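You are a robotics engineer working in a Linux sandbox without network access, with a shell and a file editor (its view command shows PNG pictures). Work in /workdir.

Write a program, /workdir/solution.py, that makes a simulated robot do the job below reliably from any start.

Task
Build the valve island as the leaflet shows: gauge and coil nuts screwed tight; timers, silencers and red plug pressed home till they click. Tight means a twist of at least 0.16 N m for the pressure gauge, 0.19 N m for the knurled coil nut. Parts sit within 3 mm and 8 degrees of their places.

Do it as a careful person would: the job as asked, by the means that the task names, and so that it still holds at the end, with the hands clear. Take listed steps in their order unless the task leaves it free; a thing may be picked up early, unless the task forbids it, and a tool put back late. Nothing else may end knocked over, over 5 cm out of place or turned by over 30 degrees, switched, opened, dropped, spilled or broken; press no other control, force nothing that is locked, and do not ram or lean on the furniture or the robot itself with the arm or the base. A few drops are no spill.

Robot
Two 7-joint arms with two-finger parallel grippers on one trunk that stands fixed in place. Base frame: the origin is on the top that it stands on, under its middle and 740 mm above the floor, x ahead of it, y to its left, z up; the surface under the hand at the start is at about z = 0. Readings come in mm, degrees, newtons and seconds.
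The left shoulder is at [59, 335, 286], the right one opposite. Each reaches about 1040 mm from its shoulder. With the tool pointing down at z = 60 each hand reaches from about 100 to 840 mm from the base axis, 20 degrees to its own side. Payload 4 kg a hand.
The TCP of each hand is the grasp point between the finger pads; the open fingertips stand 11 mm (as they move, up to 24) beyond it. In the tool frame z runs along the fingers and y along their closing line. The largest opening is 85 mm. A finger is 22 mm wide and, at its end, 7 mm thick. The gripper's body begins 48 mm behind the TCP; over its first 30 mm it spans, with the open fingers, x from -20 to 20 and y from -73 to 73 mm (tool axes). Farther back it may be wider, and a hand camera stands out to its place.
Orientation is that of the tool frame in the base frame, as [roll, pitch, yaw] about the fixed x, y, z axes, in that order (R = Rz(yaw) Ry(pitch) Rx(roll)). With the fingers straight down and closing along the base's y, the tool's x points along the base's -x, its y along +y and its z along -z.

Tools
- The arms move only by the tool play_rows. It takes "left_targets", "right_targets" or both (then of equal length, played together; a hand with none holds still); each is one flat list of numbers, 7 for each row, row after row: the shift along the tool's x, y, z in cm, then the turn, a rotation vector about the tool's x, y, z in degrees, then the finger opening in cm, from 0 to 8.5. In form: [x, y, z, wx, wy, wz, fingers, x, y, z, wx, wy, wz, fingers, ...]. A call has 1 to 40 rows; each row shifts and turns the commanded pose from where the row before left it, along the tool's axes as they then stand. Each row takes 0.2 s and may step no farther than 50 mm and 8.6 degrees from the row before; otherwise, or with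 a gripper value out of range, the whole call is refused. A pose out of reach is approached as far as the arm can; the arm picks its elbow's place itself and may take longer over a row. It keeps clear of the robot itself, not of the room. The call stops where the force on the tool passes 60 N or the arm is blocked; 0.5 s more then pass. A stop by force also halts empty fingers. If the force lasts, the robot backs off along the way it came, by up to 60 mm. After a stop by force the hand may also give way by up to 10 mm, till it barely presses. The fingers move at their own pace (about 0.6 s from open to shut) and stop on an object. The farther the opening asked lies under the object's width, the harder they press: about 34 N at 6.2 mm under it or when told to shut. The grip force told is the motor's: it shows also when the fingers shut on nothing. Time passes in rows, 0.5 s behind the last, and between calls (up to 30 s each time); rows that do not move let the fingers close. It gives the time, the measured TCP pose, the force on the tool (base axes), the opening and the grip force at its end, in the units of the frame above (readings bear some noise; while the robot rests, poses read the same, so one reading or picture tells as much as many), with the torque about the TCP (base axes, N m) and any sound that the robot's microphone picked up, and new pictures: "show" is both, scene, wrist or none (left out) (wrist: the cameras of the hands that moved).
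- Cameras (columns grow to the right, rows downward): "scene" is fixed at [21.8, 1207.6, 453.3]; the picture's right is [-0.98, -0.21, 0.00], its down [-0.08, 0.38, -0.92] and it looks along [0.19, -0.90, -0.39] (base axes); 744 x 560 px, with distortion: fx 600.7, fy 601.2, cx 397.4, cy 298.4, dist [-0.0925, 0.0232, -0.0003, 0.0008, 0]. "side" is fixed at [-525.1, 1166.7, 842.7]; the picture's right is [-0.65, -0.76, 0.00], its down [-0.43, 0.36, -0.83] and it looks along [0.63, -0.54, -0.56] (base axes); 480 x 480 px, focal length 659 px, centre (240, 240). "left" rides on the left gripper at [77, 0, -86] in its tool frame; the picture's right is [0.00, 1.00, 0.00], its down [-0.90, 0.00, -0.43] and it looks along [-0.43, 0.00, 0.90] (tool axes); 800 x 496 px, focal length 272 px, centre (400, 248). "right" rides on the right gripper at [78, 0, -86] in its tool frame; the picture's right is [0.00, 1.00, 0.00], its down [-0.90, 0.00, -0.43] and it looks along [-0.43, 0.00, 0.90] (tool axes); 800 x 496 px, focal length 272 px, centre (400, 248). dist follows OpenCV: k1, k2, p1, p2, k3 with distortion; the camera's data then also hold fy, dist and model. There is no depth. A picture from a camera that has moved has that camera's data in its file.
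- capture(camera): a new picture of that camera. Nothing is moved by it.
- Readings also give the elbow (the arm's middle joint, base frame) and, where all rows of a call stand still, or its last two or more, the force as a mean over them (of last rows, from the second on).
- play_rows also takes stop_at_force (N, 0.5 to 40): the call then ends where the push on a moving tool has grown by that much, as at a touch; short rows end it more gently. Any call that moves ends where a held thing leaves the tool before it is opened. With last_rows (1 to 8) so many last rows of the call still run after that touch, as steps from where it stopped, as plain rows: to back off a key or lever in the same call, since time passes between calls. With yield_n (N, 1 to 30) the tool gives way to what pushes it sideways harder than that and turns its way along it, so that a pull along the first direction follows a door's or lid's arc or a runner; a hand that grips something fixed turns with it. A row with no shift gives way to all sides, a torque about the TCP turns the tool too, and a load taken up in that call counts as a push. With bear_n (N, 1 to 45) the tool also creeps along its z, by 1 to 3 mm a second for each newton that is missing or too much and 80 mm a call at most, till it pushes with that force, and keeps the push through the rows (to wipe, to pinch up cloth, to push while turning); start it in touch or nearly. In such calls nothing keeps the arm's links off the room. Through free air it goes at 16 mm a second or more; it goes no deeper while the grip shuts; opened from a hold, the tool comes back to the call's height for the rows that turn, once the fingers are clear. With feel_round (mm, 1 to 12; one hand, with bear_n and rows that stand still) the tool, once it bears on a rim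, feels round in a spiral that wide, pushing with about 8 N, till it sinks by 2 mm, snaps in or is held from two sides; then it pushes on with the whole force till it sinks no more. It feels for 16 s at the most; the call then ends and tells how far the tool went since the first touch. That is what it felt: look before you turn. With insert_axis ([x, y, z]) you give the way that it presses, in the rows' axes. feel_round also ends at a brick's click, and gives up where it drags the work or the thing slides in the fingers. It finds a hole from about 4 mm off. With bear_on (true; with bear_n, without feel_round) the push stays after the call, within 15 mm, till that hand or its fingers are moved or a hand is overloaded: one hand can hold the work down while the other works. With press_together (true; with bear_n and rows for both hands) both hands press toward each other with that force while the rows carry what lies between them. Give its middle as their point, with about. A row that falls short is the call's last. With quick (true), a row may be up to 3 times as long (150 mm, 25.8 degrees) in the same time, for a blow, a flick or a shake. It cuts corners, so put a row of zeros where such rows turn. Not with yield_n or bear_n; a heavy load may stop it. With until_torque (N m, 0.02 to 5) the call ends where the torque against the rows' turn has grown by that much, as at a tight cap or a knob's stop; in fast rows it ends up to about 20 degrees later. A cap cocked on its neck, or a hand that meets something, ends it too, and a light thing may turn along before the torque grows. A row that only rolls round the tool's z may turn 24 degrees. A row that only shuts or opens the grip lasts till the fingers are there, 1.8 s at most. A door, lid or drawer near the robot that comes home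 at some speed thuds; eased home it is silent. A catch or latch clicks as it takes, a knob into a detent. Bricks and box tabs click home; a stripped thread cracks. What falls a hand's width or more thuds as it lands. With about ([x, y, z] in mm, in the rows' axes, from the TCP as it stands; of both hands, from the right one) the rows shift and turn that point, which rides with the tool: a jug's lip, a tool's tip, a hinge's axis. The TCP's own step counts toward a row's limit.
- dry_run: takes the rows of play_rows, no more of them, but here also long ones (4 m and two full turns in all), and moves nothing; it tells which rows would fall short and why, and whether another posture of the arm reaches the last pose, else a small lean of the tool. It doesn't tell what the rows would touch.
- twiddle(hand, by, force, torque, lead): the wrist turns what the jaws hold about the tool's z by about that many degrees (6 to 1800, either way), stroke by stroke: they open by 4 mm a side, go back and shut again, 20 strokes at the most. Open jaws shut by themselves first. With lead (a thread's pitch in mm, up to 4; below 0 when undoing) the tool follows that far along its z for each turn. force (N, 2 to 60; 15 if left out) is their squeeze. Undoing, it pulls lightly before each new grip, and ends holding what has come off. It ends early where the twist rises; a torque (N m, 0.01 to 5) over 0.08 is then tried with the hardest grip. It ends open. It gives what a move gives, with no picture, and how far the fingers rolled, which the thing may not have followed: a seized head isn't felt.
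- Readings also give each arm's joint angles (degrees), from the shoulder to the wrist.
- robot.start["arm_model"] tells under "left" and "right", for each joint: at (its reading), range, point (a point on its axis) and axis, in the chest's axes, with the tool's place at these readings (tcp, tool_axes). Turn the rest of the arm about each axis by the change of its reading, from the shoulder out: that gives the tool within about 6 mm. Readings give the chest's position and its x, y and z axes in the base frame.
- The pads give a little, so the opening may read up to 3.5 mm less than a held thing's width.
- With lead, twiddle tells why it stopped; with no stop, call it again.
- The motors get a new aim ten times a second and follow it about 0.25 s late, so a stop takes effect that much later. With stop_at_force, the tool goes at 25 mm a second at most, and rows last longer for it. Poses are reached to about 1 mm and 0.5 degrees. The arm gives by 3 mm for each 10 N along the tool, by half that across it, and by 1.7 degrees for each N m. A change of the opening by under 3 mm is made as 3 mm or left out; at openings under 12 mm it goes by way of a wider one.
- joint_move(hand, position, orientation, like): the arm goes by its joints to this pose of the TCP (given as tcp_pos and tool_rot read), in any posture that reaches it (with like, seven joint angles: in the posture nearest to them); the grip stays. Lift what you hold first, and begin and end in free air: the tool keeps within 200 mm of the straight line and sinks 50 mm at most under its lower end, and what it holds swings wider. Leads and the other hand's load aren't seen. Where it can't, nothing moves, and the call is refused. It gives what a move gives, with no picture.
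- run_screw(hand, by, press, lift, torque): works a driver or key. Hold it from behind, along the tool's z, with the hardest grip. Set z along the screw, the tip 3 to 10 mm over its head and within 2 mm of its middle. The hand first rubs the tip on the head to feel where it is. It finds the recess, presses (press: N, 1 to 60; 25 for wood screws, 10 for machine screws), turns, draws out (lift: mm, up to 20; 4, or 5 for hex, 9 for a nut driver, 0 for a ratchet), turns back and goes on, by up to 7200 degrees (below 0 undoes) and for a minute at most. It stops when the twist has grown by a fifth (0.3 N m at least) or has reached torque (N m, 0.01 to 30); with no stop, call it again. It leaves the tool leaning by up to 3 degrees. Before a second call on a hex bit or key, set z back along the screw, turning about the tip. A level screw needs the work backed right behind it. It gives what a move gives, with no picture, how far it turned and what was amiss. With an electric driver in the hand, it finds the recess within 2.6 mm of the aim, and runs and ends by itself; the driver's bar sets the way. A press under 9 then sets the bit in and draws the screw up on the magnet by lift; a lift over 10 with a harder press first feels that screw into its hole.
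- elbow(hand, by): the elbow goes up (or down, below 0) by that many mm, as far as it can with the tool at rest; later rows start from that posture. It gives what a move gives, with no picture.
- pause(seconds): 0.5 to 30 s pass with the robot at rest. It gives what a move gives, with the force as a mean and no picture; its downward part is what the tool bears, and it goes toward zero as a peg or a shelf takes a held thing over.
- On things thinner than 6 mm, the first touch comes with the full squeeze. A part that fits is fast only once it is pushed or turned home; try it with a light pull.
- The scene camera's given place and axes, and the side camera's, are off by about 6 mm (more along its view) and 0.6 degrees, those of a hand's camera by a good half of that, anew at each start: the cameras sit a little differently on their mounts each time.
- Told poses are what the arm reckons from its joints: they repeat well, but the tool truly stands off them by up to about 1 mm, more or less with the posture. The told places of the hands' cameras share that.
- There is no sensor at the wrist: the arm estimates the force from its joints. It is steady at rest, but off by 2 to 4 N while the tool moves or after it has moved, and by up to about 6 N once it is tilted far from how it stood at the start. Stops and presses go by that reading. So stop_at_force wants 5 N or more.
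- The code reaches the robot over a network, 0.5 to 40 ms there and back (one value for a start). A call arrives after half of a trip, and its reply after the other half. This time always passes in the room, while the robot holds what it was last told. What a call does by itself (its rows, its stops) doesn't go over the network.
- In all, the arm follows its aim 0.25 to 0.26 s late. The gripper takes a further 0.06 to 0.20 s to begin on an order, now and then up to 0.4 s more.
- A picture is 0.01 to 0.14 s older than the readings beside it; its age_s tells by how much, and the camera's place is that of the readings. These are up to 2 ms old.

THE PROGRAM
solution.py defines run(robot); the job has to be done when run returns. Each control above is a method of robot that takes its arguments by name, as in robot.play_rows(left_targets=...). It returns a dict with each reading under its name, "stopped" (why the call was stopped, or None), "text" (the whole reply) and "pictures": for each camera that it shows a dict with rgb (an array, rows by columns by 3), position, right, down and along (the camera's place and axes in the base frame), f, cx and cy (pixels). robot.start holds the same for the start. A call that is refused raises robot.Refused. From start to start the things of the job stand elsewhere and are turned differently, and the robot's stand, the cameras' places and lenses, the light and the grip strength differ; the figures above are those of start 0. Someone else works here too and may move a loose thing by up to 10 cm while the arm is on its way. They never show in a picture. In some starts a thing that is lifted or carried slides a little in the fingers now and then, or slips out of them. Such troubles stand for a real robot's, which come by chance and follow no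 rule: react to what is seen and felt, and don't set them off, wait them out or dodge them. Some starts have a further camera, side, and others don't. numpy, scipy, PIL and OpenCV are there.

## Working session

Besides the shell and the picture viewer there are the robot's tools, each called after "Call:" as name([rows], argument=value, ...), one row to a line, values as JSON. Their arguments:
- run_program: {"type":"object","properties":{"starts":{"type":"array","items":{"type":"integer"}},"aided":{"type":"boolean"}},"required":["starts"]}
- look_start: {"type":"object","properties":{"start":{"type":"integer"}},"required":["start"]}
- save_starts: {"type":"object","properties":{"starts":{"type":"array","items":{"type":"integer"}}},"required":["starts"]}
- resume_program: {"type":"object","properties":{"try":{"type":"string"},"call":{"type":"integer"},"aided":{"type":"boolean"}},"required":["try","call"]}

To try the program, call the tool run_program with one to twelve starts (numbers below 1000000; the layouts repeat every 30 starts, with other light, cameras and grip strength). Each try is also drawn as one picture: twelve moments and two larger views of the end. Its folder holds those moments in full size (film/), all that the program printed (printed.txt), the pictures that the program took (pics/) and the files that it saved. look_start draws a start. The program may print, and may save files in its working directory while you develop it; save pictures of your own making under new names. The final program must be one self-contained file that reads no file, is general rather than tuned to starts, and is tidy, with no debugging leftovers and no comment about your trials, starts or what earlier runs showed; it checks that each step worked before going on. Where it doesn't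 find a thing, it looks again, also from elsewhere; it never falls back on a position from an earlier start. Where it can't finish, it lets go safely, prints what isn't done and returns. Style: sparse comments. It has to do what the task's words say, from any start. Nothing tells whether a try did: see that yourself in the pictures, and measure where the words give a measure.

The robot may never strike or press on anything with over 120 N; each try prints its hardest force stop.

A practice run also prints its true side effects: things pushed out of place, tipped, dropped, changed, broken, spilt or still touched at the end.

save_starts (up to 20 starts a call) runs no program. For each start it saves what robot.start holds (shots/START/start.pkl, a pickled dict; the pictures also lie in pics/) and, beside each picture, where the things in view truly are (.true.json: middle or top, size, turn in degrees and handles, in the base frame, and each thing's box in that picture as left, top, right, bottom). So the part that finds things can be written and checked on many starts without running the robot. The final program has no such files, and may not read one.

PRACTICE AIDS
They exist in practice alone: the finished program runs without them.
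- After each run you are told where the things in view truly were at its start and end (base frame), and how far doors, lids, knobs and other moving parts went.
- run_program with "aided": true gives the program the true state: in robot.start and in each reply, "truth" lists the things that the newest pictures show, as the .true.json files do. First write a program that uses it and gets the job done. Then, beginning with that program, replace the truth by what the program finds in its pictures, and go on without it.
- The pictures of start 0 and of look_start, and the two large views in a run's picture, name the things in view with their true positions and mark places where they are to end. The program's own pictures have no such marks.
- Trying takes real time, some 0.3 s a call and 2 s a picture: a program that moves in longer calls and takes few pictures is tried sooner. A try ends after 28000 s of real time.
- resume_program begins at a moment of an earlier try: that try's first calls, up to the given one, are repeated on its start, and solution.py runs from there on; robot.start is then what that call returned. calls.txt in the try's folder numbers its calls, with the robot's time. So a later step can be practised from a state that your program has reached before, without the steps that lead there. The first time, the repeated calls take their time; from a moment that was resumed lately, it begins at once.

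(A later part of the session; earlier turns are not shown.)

```bash
cd /workdir; cat src/10_geom.py src/20_body.py src/30_parts.py
```

```text
"""Builds the valve island: gauge, coils, coil nuts, timers, silencers and plug, in the leaflet's order.

Everything is found with the hand cameras by fitting simple models to the pictures. Lengths are in mm,
angles in degrees, and poses are 4 x 4 matrices.
"""
from collections import namedtuple
from contextlib import suppress
from functools import cached_property, lru_cache, partial
from itertools import product

import cv2
import numpy as np
from scipy import ndimage
from scipy.spatial.transform import Rotation

X, Y, Z = np.eye(3)
DOWN = np.diag([-1.0, 1.0, -1.0])


class Setback(Exception):
    """A step didn't work out, but another go at it may."""


# ---------------------------------------------------------------- geometry

def rot(axis, degrees):
    vectors = np.multiply.outer(degrees, axis)
    return Rotation.from_rotvec(vectors.reshape(-1, 3), degrees=True).as_matrix().reshape(vectors.shape + (3,))


def rotvec(R):
    return Rotation.from_matrix(R).as_rotvec(degrees=True)


def length(v):
    return np.linalg.norm(v, axis=-1)


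def unit(v):
    return v / np.maximum(length(v), 1e-9)[..., None]


def ramp(value, zero, one):
    return np.clip((value - zero) / (one - zero), 0, 1)


def frame(R=None, p=(0, 0, 0)):
    R = np.eye(3) if R is None else np.asarray(R, float)
    p = np.asarray(p, float)
    T = np.zeros(np.broadcast_shapes(R.shape[:-2], p.shape[:-1]) + (4, 4))
    T[..., :3, :3], T[..., :3, 3], T[..., 3, 3] = R, p, 1
    return T


def inv(T):
    Rt = np.swapaxes(T[..., :3, :3], -1, -2)
    return frame(Rt, -np.einsum("...ij,...j->...i", Rt, T[..., :3, 3]))


def apply(T, points):
    return np.asarray(points, float) @ T[:3, :3].T + T[:3, 3]


def shifted(T, d):
    return frame(T[..., :3, :3], T[..., :3, 3] + d)


def turned(T, axis, degrees, about):
    R = rot(axis, degrees)
    return frame(R, about - R @ about) @ T


def apart(A, B):
    """Distance and angle between poses."""
    cosine = (np.sum(A[..., :3, :3] * B[..., :3, :3], (-1, -2)) - 1) / 2
    return length(A[..., :3, 3] - B[..., :3, 3]), np.degrees(np.arccos(np.clip(cosine, -1, 1)))


def lean(tools):
    """How far the fingers are from pointing straight down."""
    return np.degrees(np.arccos(np.clip(-tools[..., 2, 2], -1, 1)))


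def line(A, B, step=45.0):
    """Poses from A (left out) to B along a straight line."""
    w = rotvec(A[:3, :3].T @ B[:3, :3])
    d = B[:3, 3] - A[:3, 3]
    n = int(max(1, np.ceil(length(d) / step), np.ceil(length(w) / 8)))
    s = np.arange(1, n + 1) / n
    return list(frame(A[:3, :3] @ rot(w, s), A[:3, 3] + np.outer(s, d)))


def grid(*axes):
    return np.array(list(product(*axes)), float)


# ---------------------------------------------------------------- shapes

SIDES = np.column_stack([np.cos(np.arange(24) * np.pi / 12), np.sin(np.arange(24) * np.pi / 12)])
FACES = np.vstack([np.column_stack([SIDES, np.zeros(24)]), Z, -Z])
CONTRAST = {"black": (-1, -1, -1), "white": (1, 1, 1), "metal": (0, 0, 0), "yellow": (1, 1, -2),
            "bronze": (1, 0, -1), "red": (2, -1, -1), "blue": (-1, 0, 1), "green": (-2, 0, 1)}
COLOURS = list(CONTRAST)
PLAIN = [COLOURS.index(colour) for colour in ("white", "metal", "blue", "green")]


def block(x0, x1, y0, y1, z0, z1, colour=None, corner=0.0):
    return ((x0 + x1) / 2, (y0 + y1) / 2, abs(x1 - x0) / 2, abs(y1 - y0) / 2, corner, z0, z1), colour


def rod(radius, z0, z1, colour=None, x=0.0, y=0.0):
    return (x, y, radius, radius, radius, z0, z1), colour


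def lifted(points, z):
    return np.column_stack([points, np.broadcast_to(z, len(points))])


def outline(solid, spacing, corners=True):
    """Points, outward normals and lengths round a solid's cross-section."""
    x, y, a, b, r = solid[:5]
    points, normals, lengths = [], [], []
    for k, (sx, sy) in enumerate([(1, 1), (-1, 1), (-1, -1), (1, -1)]):
        centre = np.array([x + sx * (a - r), y + sy * (b - r)])
        if r > 0 and (corners or r > 0.9 * min(a, b)):
            n = max(2, round(r * np.pi / 2 / spacing))
            t = (k + (np.arange(n) + 0.5) / n) * np.pi / 2
            normals.append(np.column_stack([np.cos(t), np.sin(t)]))
            points.append(centre + r * normals[-1])
            lengths.append(np.full(n, r * np.pi / 2 / n))
        side = 2 * ((b if k % 2 else a) - r)
        if side > 0.1:
            n = max(1, round(side / spacing))
            out, way = SIDES[(6 * k + 6) % 24], SIDES[(6 * k + 12) % 24]
            points.append(centre + r * out + np.outer((np.arange(n) + 0.5) / n * side, way))
            normals.append(np.tile(out, (n, 1)))
            lengths.append(np.full(n, side / n))
    return np.vstack(points), np.vstack(normals), np.concatenate(lengths)


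class Body:
    """Upright prisms with rounded corners; one of no thickness is a mark on a face."""

    def __init__(self, *pieces):
        self.solids = np.array([piece[0] for piece in pieces], float)
        self.colours = [piece[1] for piece in pieces]
        self.thick = self.solids[:, 6] > self.solids[:, 5]
        s = self.bulk = self.solids[self.thick]
        rims = s[:, None, :2] + np.sign(SIDES + 1e-6) * (s[:, None, 2:4] - s[:, None, 4:5]) + s[:, None, 4:5] * SIDES
        self.corners = np.array([np.vstack([lifted(rim, z0), lifted(rim, z1)]) for rim, (z0, z1) in zip(rims, s[:, 5:])])
        self.planes = (self.corners @ FACES.T).max(1)
        self.centres = np.column_stack([s[:, :2], s[:, 5:].mean(1)])
        self.radii = length(self.corners - self.centres[:, None]).max(1)
        self.middle = (self.corners.min((0, 1)) + self.corners.max((0, 1))) / 2
        self.radius = length(self.corners - self.middle).max()

    def extent(self, direction):
        return (self.corners @ direction).max()

    def distance(self, points):
        """How far points lie outside; below 0 inside."""
        return ((points @ FACES.T)[:, None] - self.planes).max(-1).min(-1)

    def hides(self, points, eye, grow=-0.4):
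        way, centres = points - eye, self.centres - eye
        far = length(way)[:, None]
        along = way @ centres.T / far
        closest = np.clip(along, 0, far)
        i, j = np.nonzero(length(centres) ** 2 - closest * (2 * along - closest) < (self.radii + 2 * abs(grow)) ** 2)
        rate = way[i] @ FACES.T + 1e-9
        t = (self.planes[j] + grow - FACES @ eye) / rate
        hidden = np.zeros(len(points), bool)
        hidden[i[np.where(rate < 0, t, 0).max(-1) < np.where(rate > 0, t, 1).min(-1).clip(max=1)]] = True
        return hidden

    @cached_property
    def spacing(self):
        return max(1.5, self.radius / 40)

    @cached_property
    def rims(self):
        rims = []
        for solid, colour, thick in zip(self.solids, self.colours, self.thick):
            p, n, _ = outline(solid, self.spacing, corners=False)
            for z, up in (((solid[5], -1), (solid[6], 1)) if thick else ((solid[6], 0),)) if colour else ():
                rims.append(np.hstack([lifted(p, z), lifted(n[:, ::-1] * [-1, 1], 0), -lifted(n, up),
                                       np.tile(CONTRAST[colour], (len(p), 1))]))
        return np.vstack(rims)

    def edges(self, eye):
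        """The edges that show from eye: points, tangents, ways inward and colour contrasts."""
        rims = self.rims.copy()
        facing = (rims[:, :3] - eye) * rims[:, 6:9]
        rims[(facing[:, 0] + facing[:, 1] > 0) & (facing[:, 2] > 0), 9:] = 0
        found = [rims]
        for (x, y, a, b, r, z0, z1), colour in zip(self.solids, self.colours):
            n = int((z1 - z0) / self.spacing)
            for side in (-1, 1) if n and colour else ():
                p = np.array([x, y])
                for _ in range(2):
                    out = side * unit((eye[:2] - p)[::-1] * [-1, 1])
                    p = [x, y] + np.sign(out) * [a - r, b - r] + r * out
                rows = np.tile([*p, 0, *Z, *-out, 0, *CONTRAST[colour]], (n, 1))
                rows[:, 2] = z0 + (np.arange(n) + 0.5) / n * (z1 - z0)
                found.append(rows)
        found = np.vstack(found)
        return np.split(found[~self.hides(found[:, :3], eye)], 4, axis=1)

    @lru_cache(maxsize=64)
    def skin(self, spacing):
        """Points on the surface with their normals, areas and colour numbers."""
        rows = []
        for solid, colour in zip(self.solids[self.thick], np.array(self.colours, object)[self.thick]):
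            x, y, a, b, r, z0, z1 = solid
            p, n, lengths = outline(solid, spacing)
            nx, ny, nz = (max(2, round(v / spacing)) for v in (2 * a, 2 * b, z1 - z0))
            own = [np.column_stack([lifted(p, z0 + (k + 0.5) / nz * (z1 - z0)), lifted(n, 0), lengths * (z1 - z0) / nz])
                   for k in range(nz)]
            face = ((grid(range(nx), range(ny)) + 0.5) / [nx, ny] * 2 - 1) * [a, b]
            face = face[length(np.maximum(abs(face) - [a - r, b - r], 0)) <= r] + [x, y]
            area = (4 * a * b - (4 - np.pi) * r * r) / len(face)
            own += [np.hstack([lifted(face, z), np.tile([0, 0, s, area], (len(face), 1))]) for z, s in ((z0, -1), (z1, 1))]
            rows.append(lifted(np.vstack(own), COLOURS.index(colour or "metal")))
        rows = np.vstack(rows)
        for (x, y, a, b, r, z0, z1), colour in zip(self.solids, self.colours):
            if z0 == z1 and min(a, b) > spacing / 2:
                inside = length(np.maximum(abs(rows[:, :2] - [x, y]) - [a - r, b - r], 0)) <= r
                rows[inside & (abs(rows[:, 2] - z0) < 0.01), 7] = COLOURS.index(colour)
        rows = rows[self.distance(rows[:, :3] + 0.2 * rows[:, 3:6]) > 0]
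        return rows[:, :3], rows[:, 3:6], rows[:, 6], rows[:, 7].astype(int)

    @cached_property
    def cloud(self):
        """Points all over the body, closer together on its small pieces."""
        points = []
        for solid, corners, radius in zip(self.bulk, self.corners, self.radii):
            spacing = np.clip(radius / 3, 5, 22)
            rim = np.vstack([outline(solid, spacing)[0], corners[1:24:6, :2]])
            points += [lifted(rim, z) for z in np.linspace(*solid[5:], 2 + int((solid[6] - solid[5]) / spacing))]
        points = np.vstack(points)
        return points[self.distance(points) > -0.5]


def fingertip(opening):
    """How far the fingertips stand beyond the TCP."""
    return np.sqrt(57.5 ** 2 - (opening / 2 - 5.7) ** 2) - 32.2


def fingers(opening, t):
    h, pieces = opening / 2 + 0.4, [block(-24, 24, -38, 38, -100, -56)]
    for s in (-1, 1):
        pieces += [block(-11, 11, s * h, s * (h + 6.5), t - 37.5, t),
                   block(-8, 8, s * (h + 6), s * (h + 12), t - 40, t - 7),
                   block(-14, 14, s * (h + 1), s * (h + 15), t - 52, t - 35),
                   block(-14, 14, s * (h + 10), s * (h + 32), t - 62, t - 44),
                   block(-19.5, 19.5, s * (h / 2 + 5), s * (h + 14), t - 66, t - 42),
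                   block(-19.5, 19.5, s * 7, s * (h / 2 + 48), -95, t - 62)]
    return pieces


@lru_cache(maxsize=None)
def gripper(opening):
    """What the hand's camera sees of the hand."""
    return Body(*fingers(opening, fingertip(opening)))


@lru_cache(maxsize=None)
def hand(opening, width):
    """The room that hand, camera and wrist take while the fingers go from an opening to a width."""
    return Body(*fingers(opening, fingertip(width)), rod(39, -150, -94), rod(48, -360, -135), block(-58, -35, -22, 22, -118, -78),
                block(0, 76, -48, 48, -175, -135), block(35, 70, -9, 9, -126, -96), block(62, 102, -17, 17, -117, -77))


class Thing:
    def __init__(self, body, pose, kind=None):
        self.body, self.pose, self.kind = body, pose, kind

    @property
    def middle(self):
        return apply(self.pose, self.body.middle)

    @property
    def foot(self):
        """The point under its middle on what it rests on."""
        return self.middle * [1, 1, 0] + apply(self.pose, self.body.corners)[..., 2].min() * Z

    def hides(self, points, eye, grow=-0.4):
        back = inv(self.pose)
        return self.body.hides(apply(back, points), apply(back, eye), grow)


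# ---------------------------------------------------------------- the station and its parts

TOP = 32.0
STEMS = (-56, 0, 56)
RINGS = np.array([[-43, -73, 33.3], [-43, 73, 33.3], [-43, 30, 33.3]])
MANIFOLD = Body(
    block(-62.5, 62.5, -95, 95, 0, TOP, "metal", 3), block(-11, 11, -116, 116, 0, 3),
    *[rod(4.5, 3, 7.5, None, 0, y) for y in (-106, 106)],
    *[rod(r, z, z, colour, x, y) for (x, y, z), ring, hole in zip(RINGS, (8, 8, 7), (3.7, 3.7, 2.8))
      for r, colour in ((ring, "blue"), (hole, "black"))],
    rod(9.1, 33.7, 33.7, "metal", -43, -20), rod(5.4, 33.7, 33.7, "black", -43, -20),
    *[rod(r, z0, z1, "metal", x, y) for y in STEMS for r, z0, z1, x in ((6, TOP, 68, 42), (3.9, 68, 77.3, 42), (2.5, TOP, 38.5, 10))])
RACK = Body(block(-68, 148, 158, 202, 0, 21))
# What to keep off, seen from the manifold: the leaflets, the wall and the kit beyond the tape.
SURROUNDINGS = Body(
    *[block(238 + x, 900, y - 228, y + 228, 0, 10 + 1.38 * x) for x in range(0, 196, 7) for y in (0, -605)],
    block(470, 900, -1500, 900, 0, 1500), block(50, 150, -420, -300, 0, 18), block(-62, 24, -420, -334, 0, 66),
    block(116, 148, -420, -362, 0, 46), block(-130, 200, -900, -415, 0, 150))
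BENCH = (-340, 250), (-400, 340)
COLUMNS = np.array([[60, -330], [60, 330]])
TRUNK = Body(rod(51, 0, 45), block(-130, 77, -28, 28, 68, 88, None, 8), block(-400, 20, -22, 22, 88, 1500, None, 20),
             *[rod(50, 0, 1500, None, x, y) for x, y in COLUMNS])


def lay(down):
    """The rotation that makes a part's direction point down."""
    axis = np.cross(down, -Z)
    return rot(unit(axis) if length(axis) > 1e-6 else Y, np.degrees(np.arccos(-unit(down)[2])))


class Kind:
    """A sort of part, drawn as it stands when fitted.

    seats: its places on the manifold. entry: how far above its seat it meets what takes it.
    lead: how much of that way it sinks under a light touch. short: how much of it the fingers can't follow.
    thread: pitch and degrees of turn, if it is screwed. clicks: it is a push fit.
    spins: turns about z that change nothing. downs: the sides it may rest on; it is put down on the first two.
    grips: closing axis, middle and width; only the first suits the seat. floor: the lowest the fingers may be.
    patches: colours it is spotted by, each with its height, a radius where it shows and one where it doesn't.
    """

    def __init__(self, name, body, seats, entry, lead, spins, downs, grips, floor, patches, thread=None, clicks=False, short=0):
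        self.name, self.body, self.seats = name, body, frame(p=seats)
        self.entry, self.lead, self.floor, self.thread, self.clicks, self.patches = entry, lead, floor, thread, clicks, patches
        self.short, self.play = short, 10 if thread else 7
        self.round, self.twins = spins > 2, frame(rot(Z, np.arange(spins) * 360 / spins))
        self.rests = np.array([frame(lay(down), body.extent(unit(down)) * Z) for down in downs])
        limits = [(unit(down), body.extent(unit(down)) - 2) for down in downs if length(down) == 1]
        found = [(self.grasp(closing * sign, middle, width, tilt, limits), width, i == 0)
                 for i, (closing, middle, width) in enumerate(grips)
                 for sign in ((1,) if spins > 1 and closing[2] == 0 else (1, -1)) for tilt in range(-180, 180, 15)]
        self.grasps, self.widths, self.fitting = (np.array(column) for column in zip(*[f for f in found if f[0] is not None]))

    def grasp(self, closing, middle, width, tilt, limits):
        """The tool's pose in the part, with the pads drawn back from whatever the part may stand on."""
        along = rot(closing, tilt) @ (X if closing[2] else -Z)
        across = np.cross(closing, along)
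        end = middle + 10 * along
        for down, limit in [(-Z, -self.floor)] + [(s * d, v) for d, v in limits for s in ((1, -1) if d[0] and self.round else (1,))]:
            if down @ along > 0.2 and abs(down @ closing) < 0.5:
                end = end - down * max(0, down @ end + 11 * abs(down @ across) - limit)
        if min((end - middle) @ along, 11 - abs((end - middle) @ across)) > 0.5:
            return frame(np.column_stack([across, closing, along]), end - fingertip(width) * along)

    def resting(self, poses):
        """The number of the rest that each pose is nearest to."""
        up = poses[..., 2, :3]
        if self.round:
            up = length(up[..., :2])[..., None] * X + up * Z
        return (up @ self.rests[:, 2, :3].T).argmax(-1)

    def lies(self, rests, step):
        """The ways it may rest, with its middle over the origin."""
        poses = []
        for rest in rests:
            upright = abs(rest[2, 2]) > 0.99
            rest = shifted(rest, -apply(rest, self.body.middle) * [1, 1, 0])
            poses += list(frame(rot(Z, np.arange(0, 360 / len(self.twins) if upright else 360, max(step, 15)))) @ rest)
        return np.array(poses)


GAUGE = Kind(
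    "pressure gauge",
    Body(rod(5, 0, 8, "bronze"), rod(7.5, 8, 17.5, "bronze"), rod(20, 17.5, 36.5, "black"), rod(18.2, 36.5, 36.5, "white")),
    seats=[(-43, -20, 26.5)], entry=7.2, lead=2.5, spins=24, downs=[-Z, -X, Z, -0.9 * X - 0.79 * Z],
    grips=[(Y, 27.5 * Z, 40)], floor=12, patches=[("black", 36, 19.5, 14), ("black", 22, 12, 36)], thread=(1.0, 1050))
COIL = Kind(
    "coil",
    Body(block(-15, 15, -15, 15, 0, 36, "black", 2.5), block(-47, -15, -15, 15, 0, 19.5, "black", 2.5),
         block(-35.7, -28.3, -6, 6, 19.5, 27.5, "white", 0.5), rod(6.2, 36, 36, "black")),
    seats=[(42, y, TOP) for y in STEMS], entry=45.3, lead=43, spins=1, downs=[-Z, X, Y, -Y, -X, Z, Z - 0.42 * X],
    grips=[(Y, 18 * Z - 6 * X, 30), (X, 12 * Z - 16 * X, 62), (Z, 18 * Z, 36)], floor=2, patches=[("black", 14, 8, 46)])
NUT = Kind(
    "coil nut",
    Body(rod(7.5, 0, 4.5, "metal"), rod(12, 4.5, 14, "metal"), rod(4.5, 14, 14, "black"), rod(4.5, 0, 0, "black")),
    seats=[(42, y, 68) for y in STEMS], entry=9.3, lead=0.8, spins=24, downs=[-Z, -X, Z],
    grips=[(Y, 9.5 * Z, 25)], floor=2.5, patches=[("black", 13.5, 1.5, 9)], thread=(1.2, 2200))
TIMER = Kind(
    "timer",
    Body(block(-13.5, 13.5, -13.5, 13.5, 0, 30.3, "yellow", 2.5), rod(5.3, 30.3, 30.3, "black"),
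         block(-4.6, 4.6, -0.9, 0.9, 30.3, 30.3, "white"), *[rod(1.3, 30.3, 30.3, "green", 0, y) for y in (-9, 9)],
         block(-4.3, 4.3, -6.3, 6.3, 0, 0, "black")),
    seats=[(10, y, 52) for y in STEMS], entry=7.5, lead=-1.5, spins=2, downs=[-Z, X, Y, Z],
    grips=[(Y, 16 * Z, 27), (X, 16 * Z, 27), (Z, 15 * Z, 30)], floor=2, patches=[("yellow", 15, 8, 27)], clicks=True)
SILENCER = Kind(
    "silencer", Body(rod(3.75, 0, 14, "black"), rod(7.8, 14, 19.7, "black"), rod(7.5, 19.7, 48.7, "bronze")),
    seats=RINGS[:2] - 12 * Z, entry=12, lead=5, spins=24, downs=[-X, Z],
    grips=[(Y, 35 * Z, 15.4)], floor=15, patches=[("bronze", 8, 3, 19)], clicks=True)
PLUG = Kind(
    "red plug", Body(rod(2.8, 0, 14, "black"), rod(6.5, 14, 31.7, "red")),
    seats=RINGS[2:] - 12 * Z, entry=12, lead=2.5, spins=24, downs=[-X, Z],
    grips=[(Y, 28.5 * Z, 13.4)], floor=12.5, patches=[("red", 7, 2.5, 15)], clicks=True, short=7)
ORDER = GAUGE, COIL, NUT, TIMER, SILENCER, PLUG
```

```bash
cd /workdir; cat src/40_vision.py
```

```text
# ---------------------------------------------------------------- seeing

def told_pose(picture):
    U, _, V = np.linalg.svd(np.column_stack([picture[axis] for axis in ("right", "down", "along")]))
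    return frame(U @ V, picture["position"])


class Camera:
    """A hand's camera: its place on the tool, its lens, and the colour the bench has in it."""

    def __init__(self, picture, tool):
        self.mount = self.told = inv(tool) @ told_pose(picture)
        self.f, self.centre = picture["f"], np.array([picture["cx"], picture["cy"]]) - 0.5
        self.size = np.array(picture["rgb"].shape[1::-1])
        self.white, self.calibrated = None, False


class View:
    def __init__(self, camera, tool, opening, rgb=None):
        self.camera, self.tool, self.opening = camera, tool, opening
        self.hand = Thing(gripper(round(opening)), tool)
        self.image = None if rgb is None else cv2.GaussianBlur(rgb.astype(np.float32), (0, 0), 0.7)

    @property
    def pose(self):
        return self.tool @ self.camera.mount

    @property
    def eye(self):
        return self.pose[:3, 3]

    def project(self, points):
        pose = self.pose
        q = (points - pose[:3, 3]) @ pose[:3, :3]
        return self.camera.centre + self.camera.f * q[..., :2] / np.maximum(q[..., 2:], 1)

    def pixels(self, points):
        uv = np.clip(self.project(points) + 0.5, 0, self.camera.size - 1).astype(int)
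        return uv[..., 1], uv[..., 0]

    def on_level(self, uv, z):
        rays = lifted((uv - self.camera.centre) / self.camera.f, 1) @ self.pose[:3, :3].T
        return self.eye + rays * ((z - self.eye[2]) / np.minimum(rays[:, 2:], -1e-3))

    def in_the_way(self, things, point, radius):
        """Those things that may hide some of a ball."""
        return [thing for thing in things if thing.hides(point[None], self.eye, radius)[0]]

    def sees(self, points, things):
        uv = self.project(points)
        seen = (uv > 5).all(1) & (uv < self.camera.size - 6).all(1)
        for thing, grow in [(self.hand, 1.2)] + [(thing, -0.4) for thing in things]:
            seen[seen] = ~thing.hides(points[seen], self.eye, grow)
        return seen

    @cached_property
    def likeness(self):
        """How well each pixel suits each colour, from 0 to 1."""
        r, g, b = np.moveaxis(self.image / self.camera.white.astype(np.float32), -1, 0)
        reddish, yellowish = (r - g) / (r + g + 0.12), (g - b) / (g + b + 0.12)
        grey = ramp(np.maximum(abs(reddish), abs(yellowish)), 0.2, 0.1)
        window = np.ones((int(45 * self.camera.f / self.eye[2]) | 1,) * 2, np.uint8)
        dark = np.maximum(ramp(g, 0.5, 0.3), ramp(g / (cv2.morphologyEx(g, cv2.MORPH_CLOSE, window) + 0.01), 0.75, 0.5))
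        warm = ramp(reddish, 0.42, 0.28)
        layers = {"black": dark * grey, "red": ramp(reddish, 0.14, 0.3), "yellow": ramp(yellowish, 0.16, 0.32) * warm,
                  "bronze": ramp(reddish, 0.03, 0.07) * ramp(yellowish, 0.04, 0.1) * ramp(yellowish, 0.55, 0.42) * warm}
        plain = 0.6 * grey * ramp(g, 0.2, 0.4)
        return np.stack([layers.get(colour, plain) for colour in COLOURS]).astype(np.float16)

    def edge(self, uv, normals, reach, contrast):
        """How far along each normal the picture has an edge of the right sense, and how clear it is."""
        steps = np.arange(-reach - 1.5, reach + 1.51, 0.5)
        across = np.array([-1, 0, 1])[:, None] * (normals[:, ::-1] * [-1, 1])[:, None, None]
        at = (uv[:, None, None] + steps[:, None, None] * normals[:, None, None] + across).astype(np.float32)
        profile = cv2.remap(self.image, at.reshape(len(uv), -1, 2), None, cv2.INTER_CUBIC).reshape(len(uv), -1, 3, 3).mean(2)
        change = (profile[:, 2:] - profile[:, :-2]) * 100 / self.camera.white
        size = length(change)
        before, peak, after = size[:, :-2], size[:, 1:-1], size[:, 2:]
        good = (peak >= before) & (peak > after) & (peak > 3) & (np.sum(change[:, 1:-1] * contrast[:, None], -1) >= 0)
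        merit = good * np.sqrt(peak) * np.exp(-(steps[2:-2] / reach) ** 2)
        best = np.arange(len(uv)), merit.argmax(1)
        a, b, c = before[best], peak[best], after[best]
        return steps[2:-2][best[1]] + 0.25 * (a - c) / np.minimum(a - 2 * b + c, -1e-6), good[best] * b / (b + 6)

    def misfits(self, body, pose, things, reach):
        """For each edge point that shows: its place, the pixels it moves by per mm, its misfit, weight and clearness."""
        points, tangents, inward, contrast = body.edges(apply(inv(pose), self.eye))
        points = apply(pose, points)
        seen = self.sees(points, things)
        if not seen.any():
            return np.zeros((0, 9))
        points, tangents, inward = points[seen], tangents[seen] @ pose[:3, :3].T, inward[seen] @ pose[:3, :3].T
        uv = self.project(points)
        normals = unit(self.project(points + 0.1 * tangents) - uv)[:, ::-1] * [-1, 1]
        normals[np.sum((self.project(points + 0.1 * inward) - uv) * normals, 1) < 0] *= -1
        misfit, clearness = self.edge(uv, normals, reach, contrast[seen])
        q = (points - self.eye) @ self.pose[:3, :3]
        slope = lifted(normals, -np.sum(normals * q[:, :2], 1) / q[:, 2]) * self.camera.f / q[:, 2:]
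        weight = length(np.cross(tangents, unit(points - self.eye))) * np.minimum(1, body.spacing * self.camera.f / q[:, 2] / 3)
        return np.column_stack([points, slope @ self.pose[:3, :3].T, misfit, weight, clearness])


def jacobian(rows, about):
    """How the misfits change with a shift along and a turn about the axes of a frame."""
    slope, axes = rows[:, 3:6], about[:3, :3]
    return np.hstack([slope @ axes, np.radians(np.cross(rows[:, :3] - about[:3, 3], slope)) @ axes])


def robust_step(J, rows, so_far, slack, reach):
    step, stiffness = np.zeros(len(slack)), 1 / np.square(slack)
    for scale in np.array([2, 1.5, 1, 1, 1, 1]) * max(0.4, reach / 4):
        weight = 4 * rows[:, 7] * rows[:, 8] / (1 + ((rows[:, 6] - J @ step) / scale) ** 2) ** 2
        step = np.linalg.solve(J.T @ (J * weight[:, None]) + np.diag(stiffness), J.T @ (weight * rows[:, 6]) - stiffness * so_far)
    return step


def nudge(step):
    return frame(rot(step[3:], 1.0), step[:3])


def fit(body, pose, views, things, slack, axes=np.eye(3), reaches=(4, 3, 2, 2), doubt=8):
    """The pose at which a body's edges suit the pictures best, and the share found of them and of some doubt."""
    middle = apply(pose, body.middle)
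    hiders = [view.in_the_way(things, middle, body.radius + 10) for view in views]
    so_far = np.zeros(6)
    for reach in reaches:
        rows = np.vstack([view.misfits(body, pose, near, reach) for view, near in zip(views, hiders)])
        about = frame(axes, apply(pose, body.middle))
        J = jacobian(rows, about)
        step = robust_step(J, rows, so_far, slack, reach)
        pose, so_far = about @ nudge(step) @ inv(about) @ pose, so_far + step
    found = rows[:, 8] * np.exp(-((rows[:, 6] - J @ step) / 0.9) ** 2)
    return pose, found @ rows[:, 7] / (rows[:, 7].sum() + doubt)


def calibrate(camera, views, base, things, slack, guess):
    """The camera's place on the hand and the manifold's pose by pictures of that, and the share of its edges found."""
    slack, so_far = np.array([3, 3, 6, 0.4, 0.4, 0.4, *slack]), np.pad(guess, (0, 9))
    camera.mount = camera.told @ frame(p=guess)
    for reach in (12, 10, 8, 6, 4, 3, 2, 2):
        rows = [view.misfits(MANIFOLD, base, things, reach) for view in views]
        J = [np.hstack([-jacobian(seen, view.pose), jacobian(seen, base)]) for seen, view in zip(rows, views)]
        step = robust_step(np.vstack(J), np.vstack(rows), so_far, slack, reach)
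        camera.mount, base, so_far = camera.mount @ nudge(step[:6]), base @ nudge(step[6:]), so_far + step
    return camera.mount, base, fit(MANIFOLD, base, views, things, np.full(6, 0.01), reaches=(2,))[1]


def find_manifold(view):
    """The manifold's pose by its three blue rings, or None."""
    bright = view.image[view.image[..., 1] >= np.percentile(view.image[..., 1], 75)]
    if view.camera.white is None:
        view.camera.white = np.median(bright, 0)
    blue = np.log((view.image[..., 2] + 20) / (view.image[..., 0] + 20))
    size = 5 * view.camera.f / (view.eye[2] - TOP)
    blue = ndimage.gaussian_filter(blue, size) - ndimage.gaussian_filter(blue, 3 * size)
    peaks = np.argwhere((blue == ndimage.maximum_filter(blue, 9)) & (blue > 0.04))
    peaks = peaks[np.argsort(-blue[tuple(peaks.T)])[:40]]
    points, found = view.on_level(peaks[:, ::-1], RINGS[0, 2]), []
    for a, b in product(points, points):
        if abs(length(b - a) / length(RINGS[1] - RINGS[0]) - 1) > 0.08:
            continue
        R = rot(Z, np.degrees(np.arctan2(a[0] - b[0], b[1] - a[1])))
        base = frame(R, (a + b) / 2 - R @ RINGS[:2].mean(0))
        if length(points - apply(base, RINGS[2])).min() < 7:
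            found.append(fit(MANIFOLD, base, [view], [], (8, 8, 8, 0.5, 0.5, 3), reaches=(6, 5, 4, 3, 2, 2)))
    base, share = max(found, key=lambda f: f[1], default=(None, 0))
    note("manifold", len(found), share)
    if share > 0.25:
        R = rot(Z, np.degrees(np.arctan2(base[1, 0], base[0, 0])))
        return frame(R, base[:3, 3] * [1, 1, 0])


def colour_evidence(body, pose, shifts, views, hiders):
    """For each shift of a pose: how many pixels speak for the body less those against, and the share that suits it."""
    points, normals, areas, colours = body.skin(body.radius / 7)
    suiting, covered, attainable = np.zeros(len(shifts)), 0, 1e-6
    for view, things in zip(views, hiders):
        eye = apply(inv(pose), view.eye)
        weight = areas * np.sum(normals * unit(eye - points), 1) * (view.camera.f / length(eye - points)) ** 2
        seen = weight > 0
        seen[seen] = ~body.hides(points[seen], eye) & view.sees(apply(pose, points[seen]), things)
        likeness = view.likeness[(colours[seen], *view.pixels(apply(pose, points[seen]) + shifts[:, None]))]
        suiting += likeness.astype(float) @ weight[seen]
        covered += weight[seen].sum()
        attainable += weight[seen] @ np.where(np.isin(colours[seen], PLAIN), 0.6, 1)
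    return 2 * suiting - covered, suiting / attainable


def best_pose(kind, poses, shifts, views, things, slack, tries=4, **options):
    """Tries poses and shifts by colour, fits the best by their edges, and gives the winner with its score."""
    body = kind.body
    middle = apply(poses[0], body.middle)
    hiders = [view.in_the_way(things, middle, body.radius + 25) for view in views]
    evidence = np.array([colour_evidence(body, pose, shifts, views, hiders)[0] for pose in poses])
    poses = shifted(poses, shifts[evidence.argmax(1)])
    tried, found = [], []
    for pose in poses[np.argsort(-evidence.max(1))]:
        if len(tried) < tries and all(apart(other @ kind.twins, pose)[1].min() > 20 for other in tried):
            tried.append(pose)
            found.append(judged(kind, pose, views, things, slack, **options))
    return max(found, key=lambda f: f[1])


def judged(kind, pose, views, things, slack, **options):
    """A part's pose fitted by its edges, and a score from 0 to 1 that counts its colours too."""
    pose, share = fit(kind.body, pose, views, things, slack, **options)
    suiting = colour_evidence(kind.body, pose, np.zeros((1, 3)), views, [things] * len(views))[1][0]
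    note("   judged", kind.name, pose, share, suiting, quiet=True)
    return pose, share * ramp(suiting, 0.3, 0.9)


def settled(body, pose):
    """A pose with the small error in its height taken out, if it rests on the bench, the rack or the manifold."""
    gaps = [0, RACK.extent(Z), TOP] - apply(pose, body.corners)[..., 2].min()
    gap = gaps[abs(gaps).argmin()]
    return shifted(pose, gap * Z * (abs(gap) < 3))


def likely_places(patch, views, cells, visible):
    """Points of a grid on the bench over which a patch of colour shows, the best first."""
    colour, height, inner, outer = patch
    ring = lifted(SIDES[::2], 0)
    heat, weight = 0, 0.3
    for view, seen in zip(views, visible):
        layer = view.likeness[COLOURS.index(colour)]
        within, around = (layer[view.pixels(cells[seen][:, None] + height * Z + r * ring)].mean(1) for r in (inner, outer))
        own = np.zeros(seen.shape)
        own[seen] = within - around
        heat, weight = heat + own, weight + seen
    heat = ndimage.gaussian_filter(heat / weight, min(inner, abs(outer - inner)) / 6)
    peaks = (heat == ndimage.maximum_filter(heat, 1 + 2 * round(max(inner, outer) / 6))) & (heat > 0.15)
    note("  places", patch, np.sort(heat[peaks])[::-1][:8], quiet=True)
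    return cells[peaks][np.argsort(-heat[peaks])]


def find_parts(kind, count, views, things, cells, visible, least):
    """The best finds for so many parts of a kind, with their scores."""
    found = []
    for place in np.vstack([likely_places(patch, views, cells, visible)[:count + 3] for patch in kind.patches]):
        if any(length((part.middle - place)[:2]) < 0.7 * kind.body.radius for part, score in found if score > SURE):
            continue
        around = place + 12 * Z + lifted(SIDES[::4] * kind.body.radius / 2, 0)
        sharpness = np.array([view.sees(around, things).mean() / length(view.eye - place) for view in views])
        near = [views[i] for i in np.argsort(-sharpness)[:4] if sharpness[i] > 0]
        shifts = grid(*[np.linspace(-0.45, 0.45, 11) * kind.body.radius] * 2, [0])
        poses = shifted(kind.lies(kind.rests, 15), place)
        pose, score = best_pose(kind, poses, shifts, near, things, (4, 4, 0.3, 0.5, 0.5, 8))
        if score < SURE and len(near) > 1:
            pose, score = max((pose, score), leaning(kind, pose, near, things), key=lambda f: f[1])
        note("  found", kind.name, apply(pose, kind.body.middle), pose, score, len(near), quiet=True)
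        found.append((Thing(kind.body, settled(kind.body, pose), kind), score))
    kept = []
    for part, score in sorted(found, key=lambda f: -f[1]):
        if score > least and all(length(part.middle - other.middle) > 0.8 * kind.body.radius for other, _ in kept):
            kept.append((part, score))
    return kept[:count]


def refit(part, view, things):
    """A better pose for a part that is known roughly, and its score. Of rests that look alike, the usual one is believed."""
    kind, slack, shifts = part.kind, (3, 3, 0.3, 0.5, 0.5, 8), grid(*[np.arange(-8, 9, 2)] * 2, [0])
    found = [judged(kind, part.pose, [view], things, (2, 2, 0.3, 0.5, 0.5, 4)),
             best_pose(kind, turned(part.pose, Z, np.arange(0, 360, 90), part.middle), shifts, [view], things, slack)]
    for number in set(range(len(kind.rests))) - {kind.resting(part.pose)}:
        pose, score = best_pose(kind, shifted(kind.lies(kind.rests[[number]], 15), part.foot), shifts, [view], things, slack, tries=3)
        found.append((pose, 0.9 * score))
    note("  rests", *[f"{kind.resting(f[0])}:{f[1]:.2f}" for f in found])
    return max(found, key=lambda f: f[1] * (1 if kind.resting(f[0]) else 1.15))


def leaning(kind, pose, views, things):
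    """Another fit, for a part that may lean on something."""
    middle, axis = apply(pose, kind.body.middle), pose[:3, 1]
    poses = turned(pose, axis, np.arange(-25, 26, 12.5), middle)
    pose, score = best_pose(kind, poses, grid([-3, 0, 3], [-3, 0, 3], [0, 3, 6, 9]), views, things, (3, 3, 3, 6, 6, 6), tries=2)
    return pose, 0.9 * score


SURE, FAIR, FAINT = 0.5, 0.3, 0.2
```

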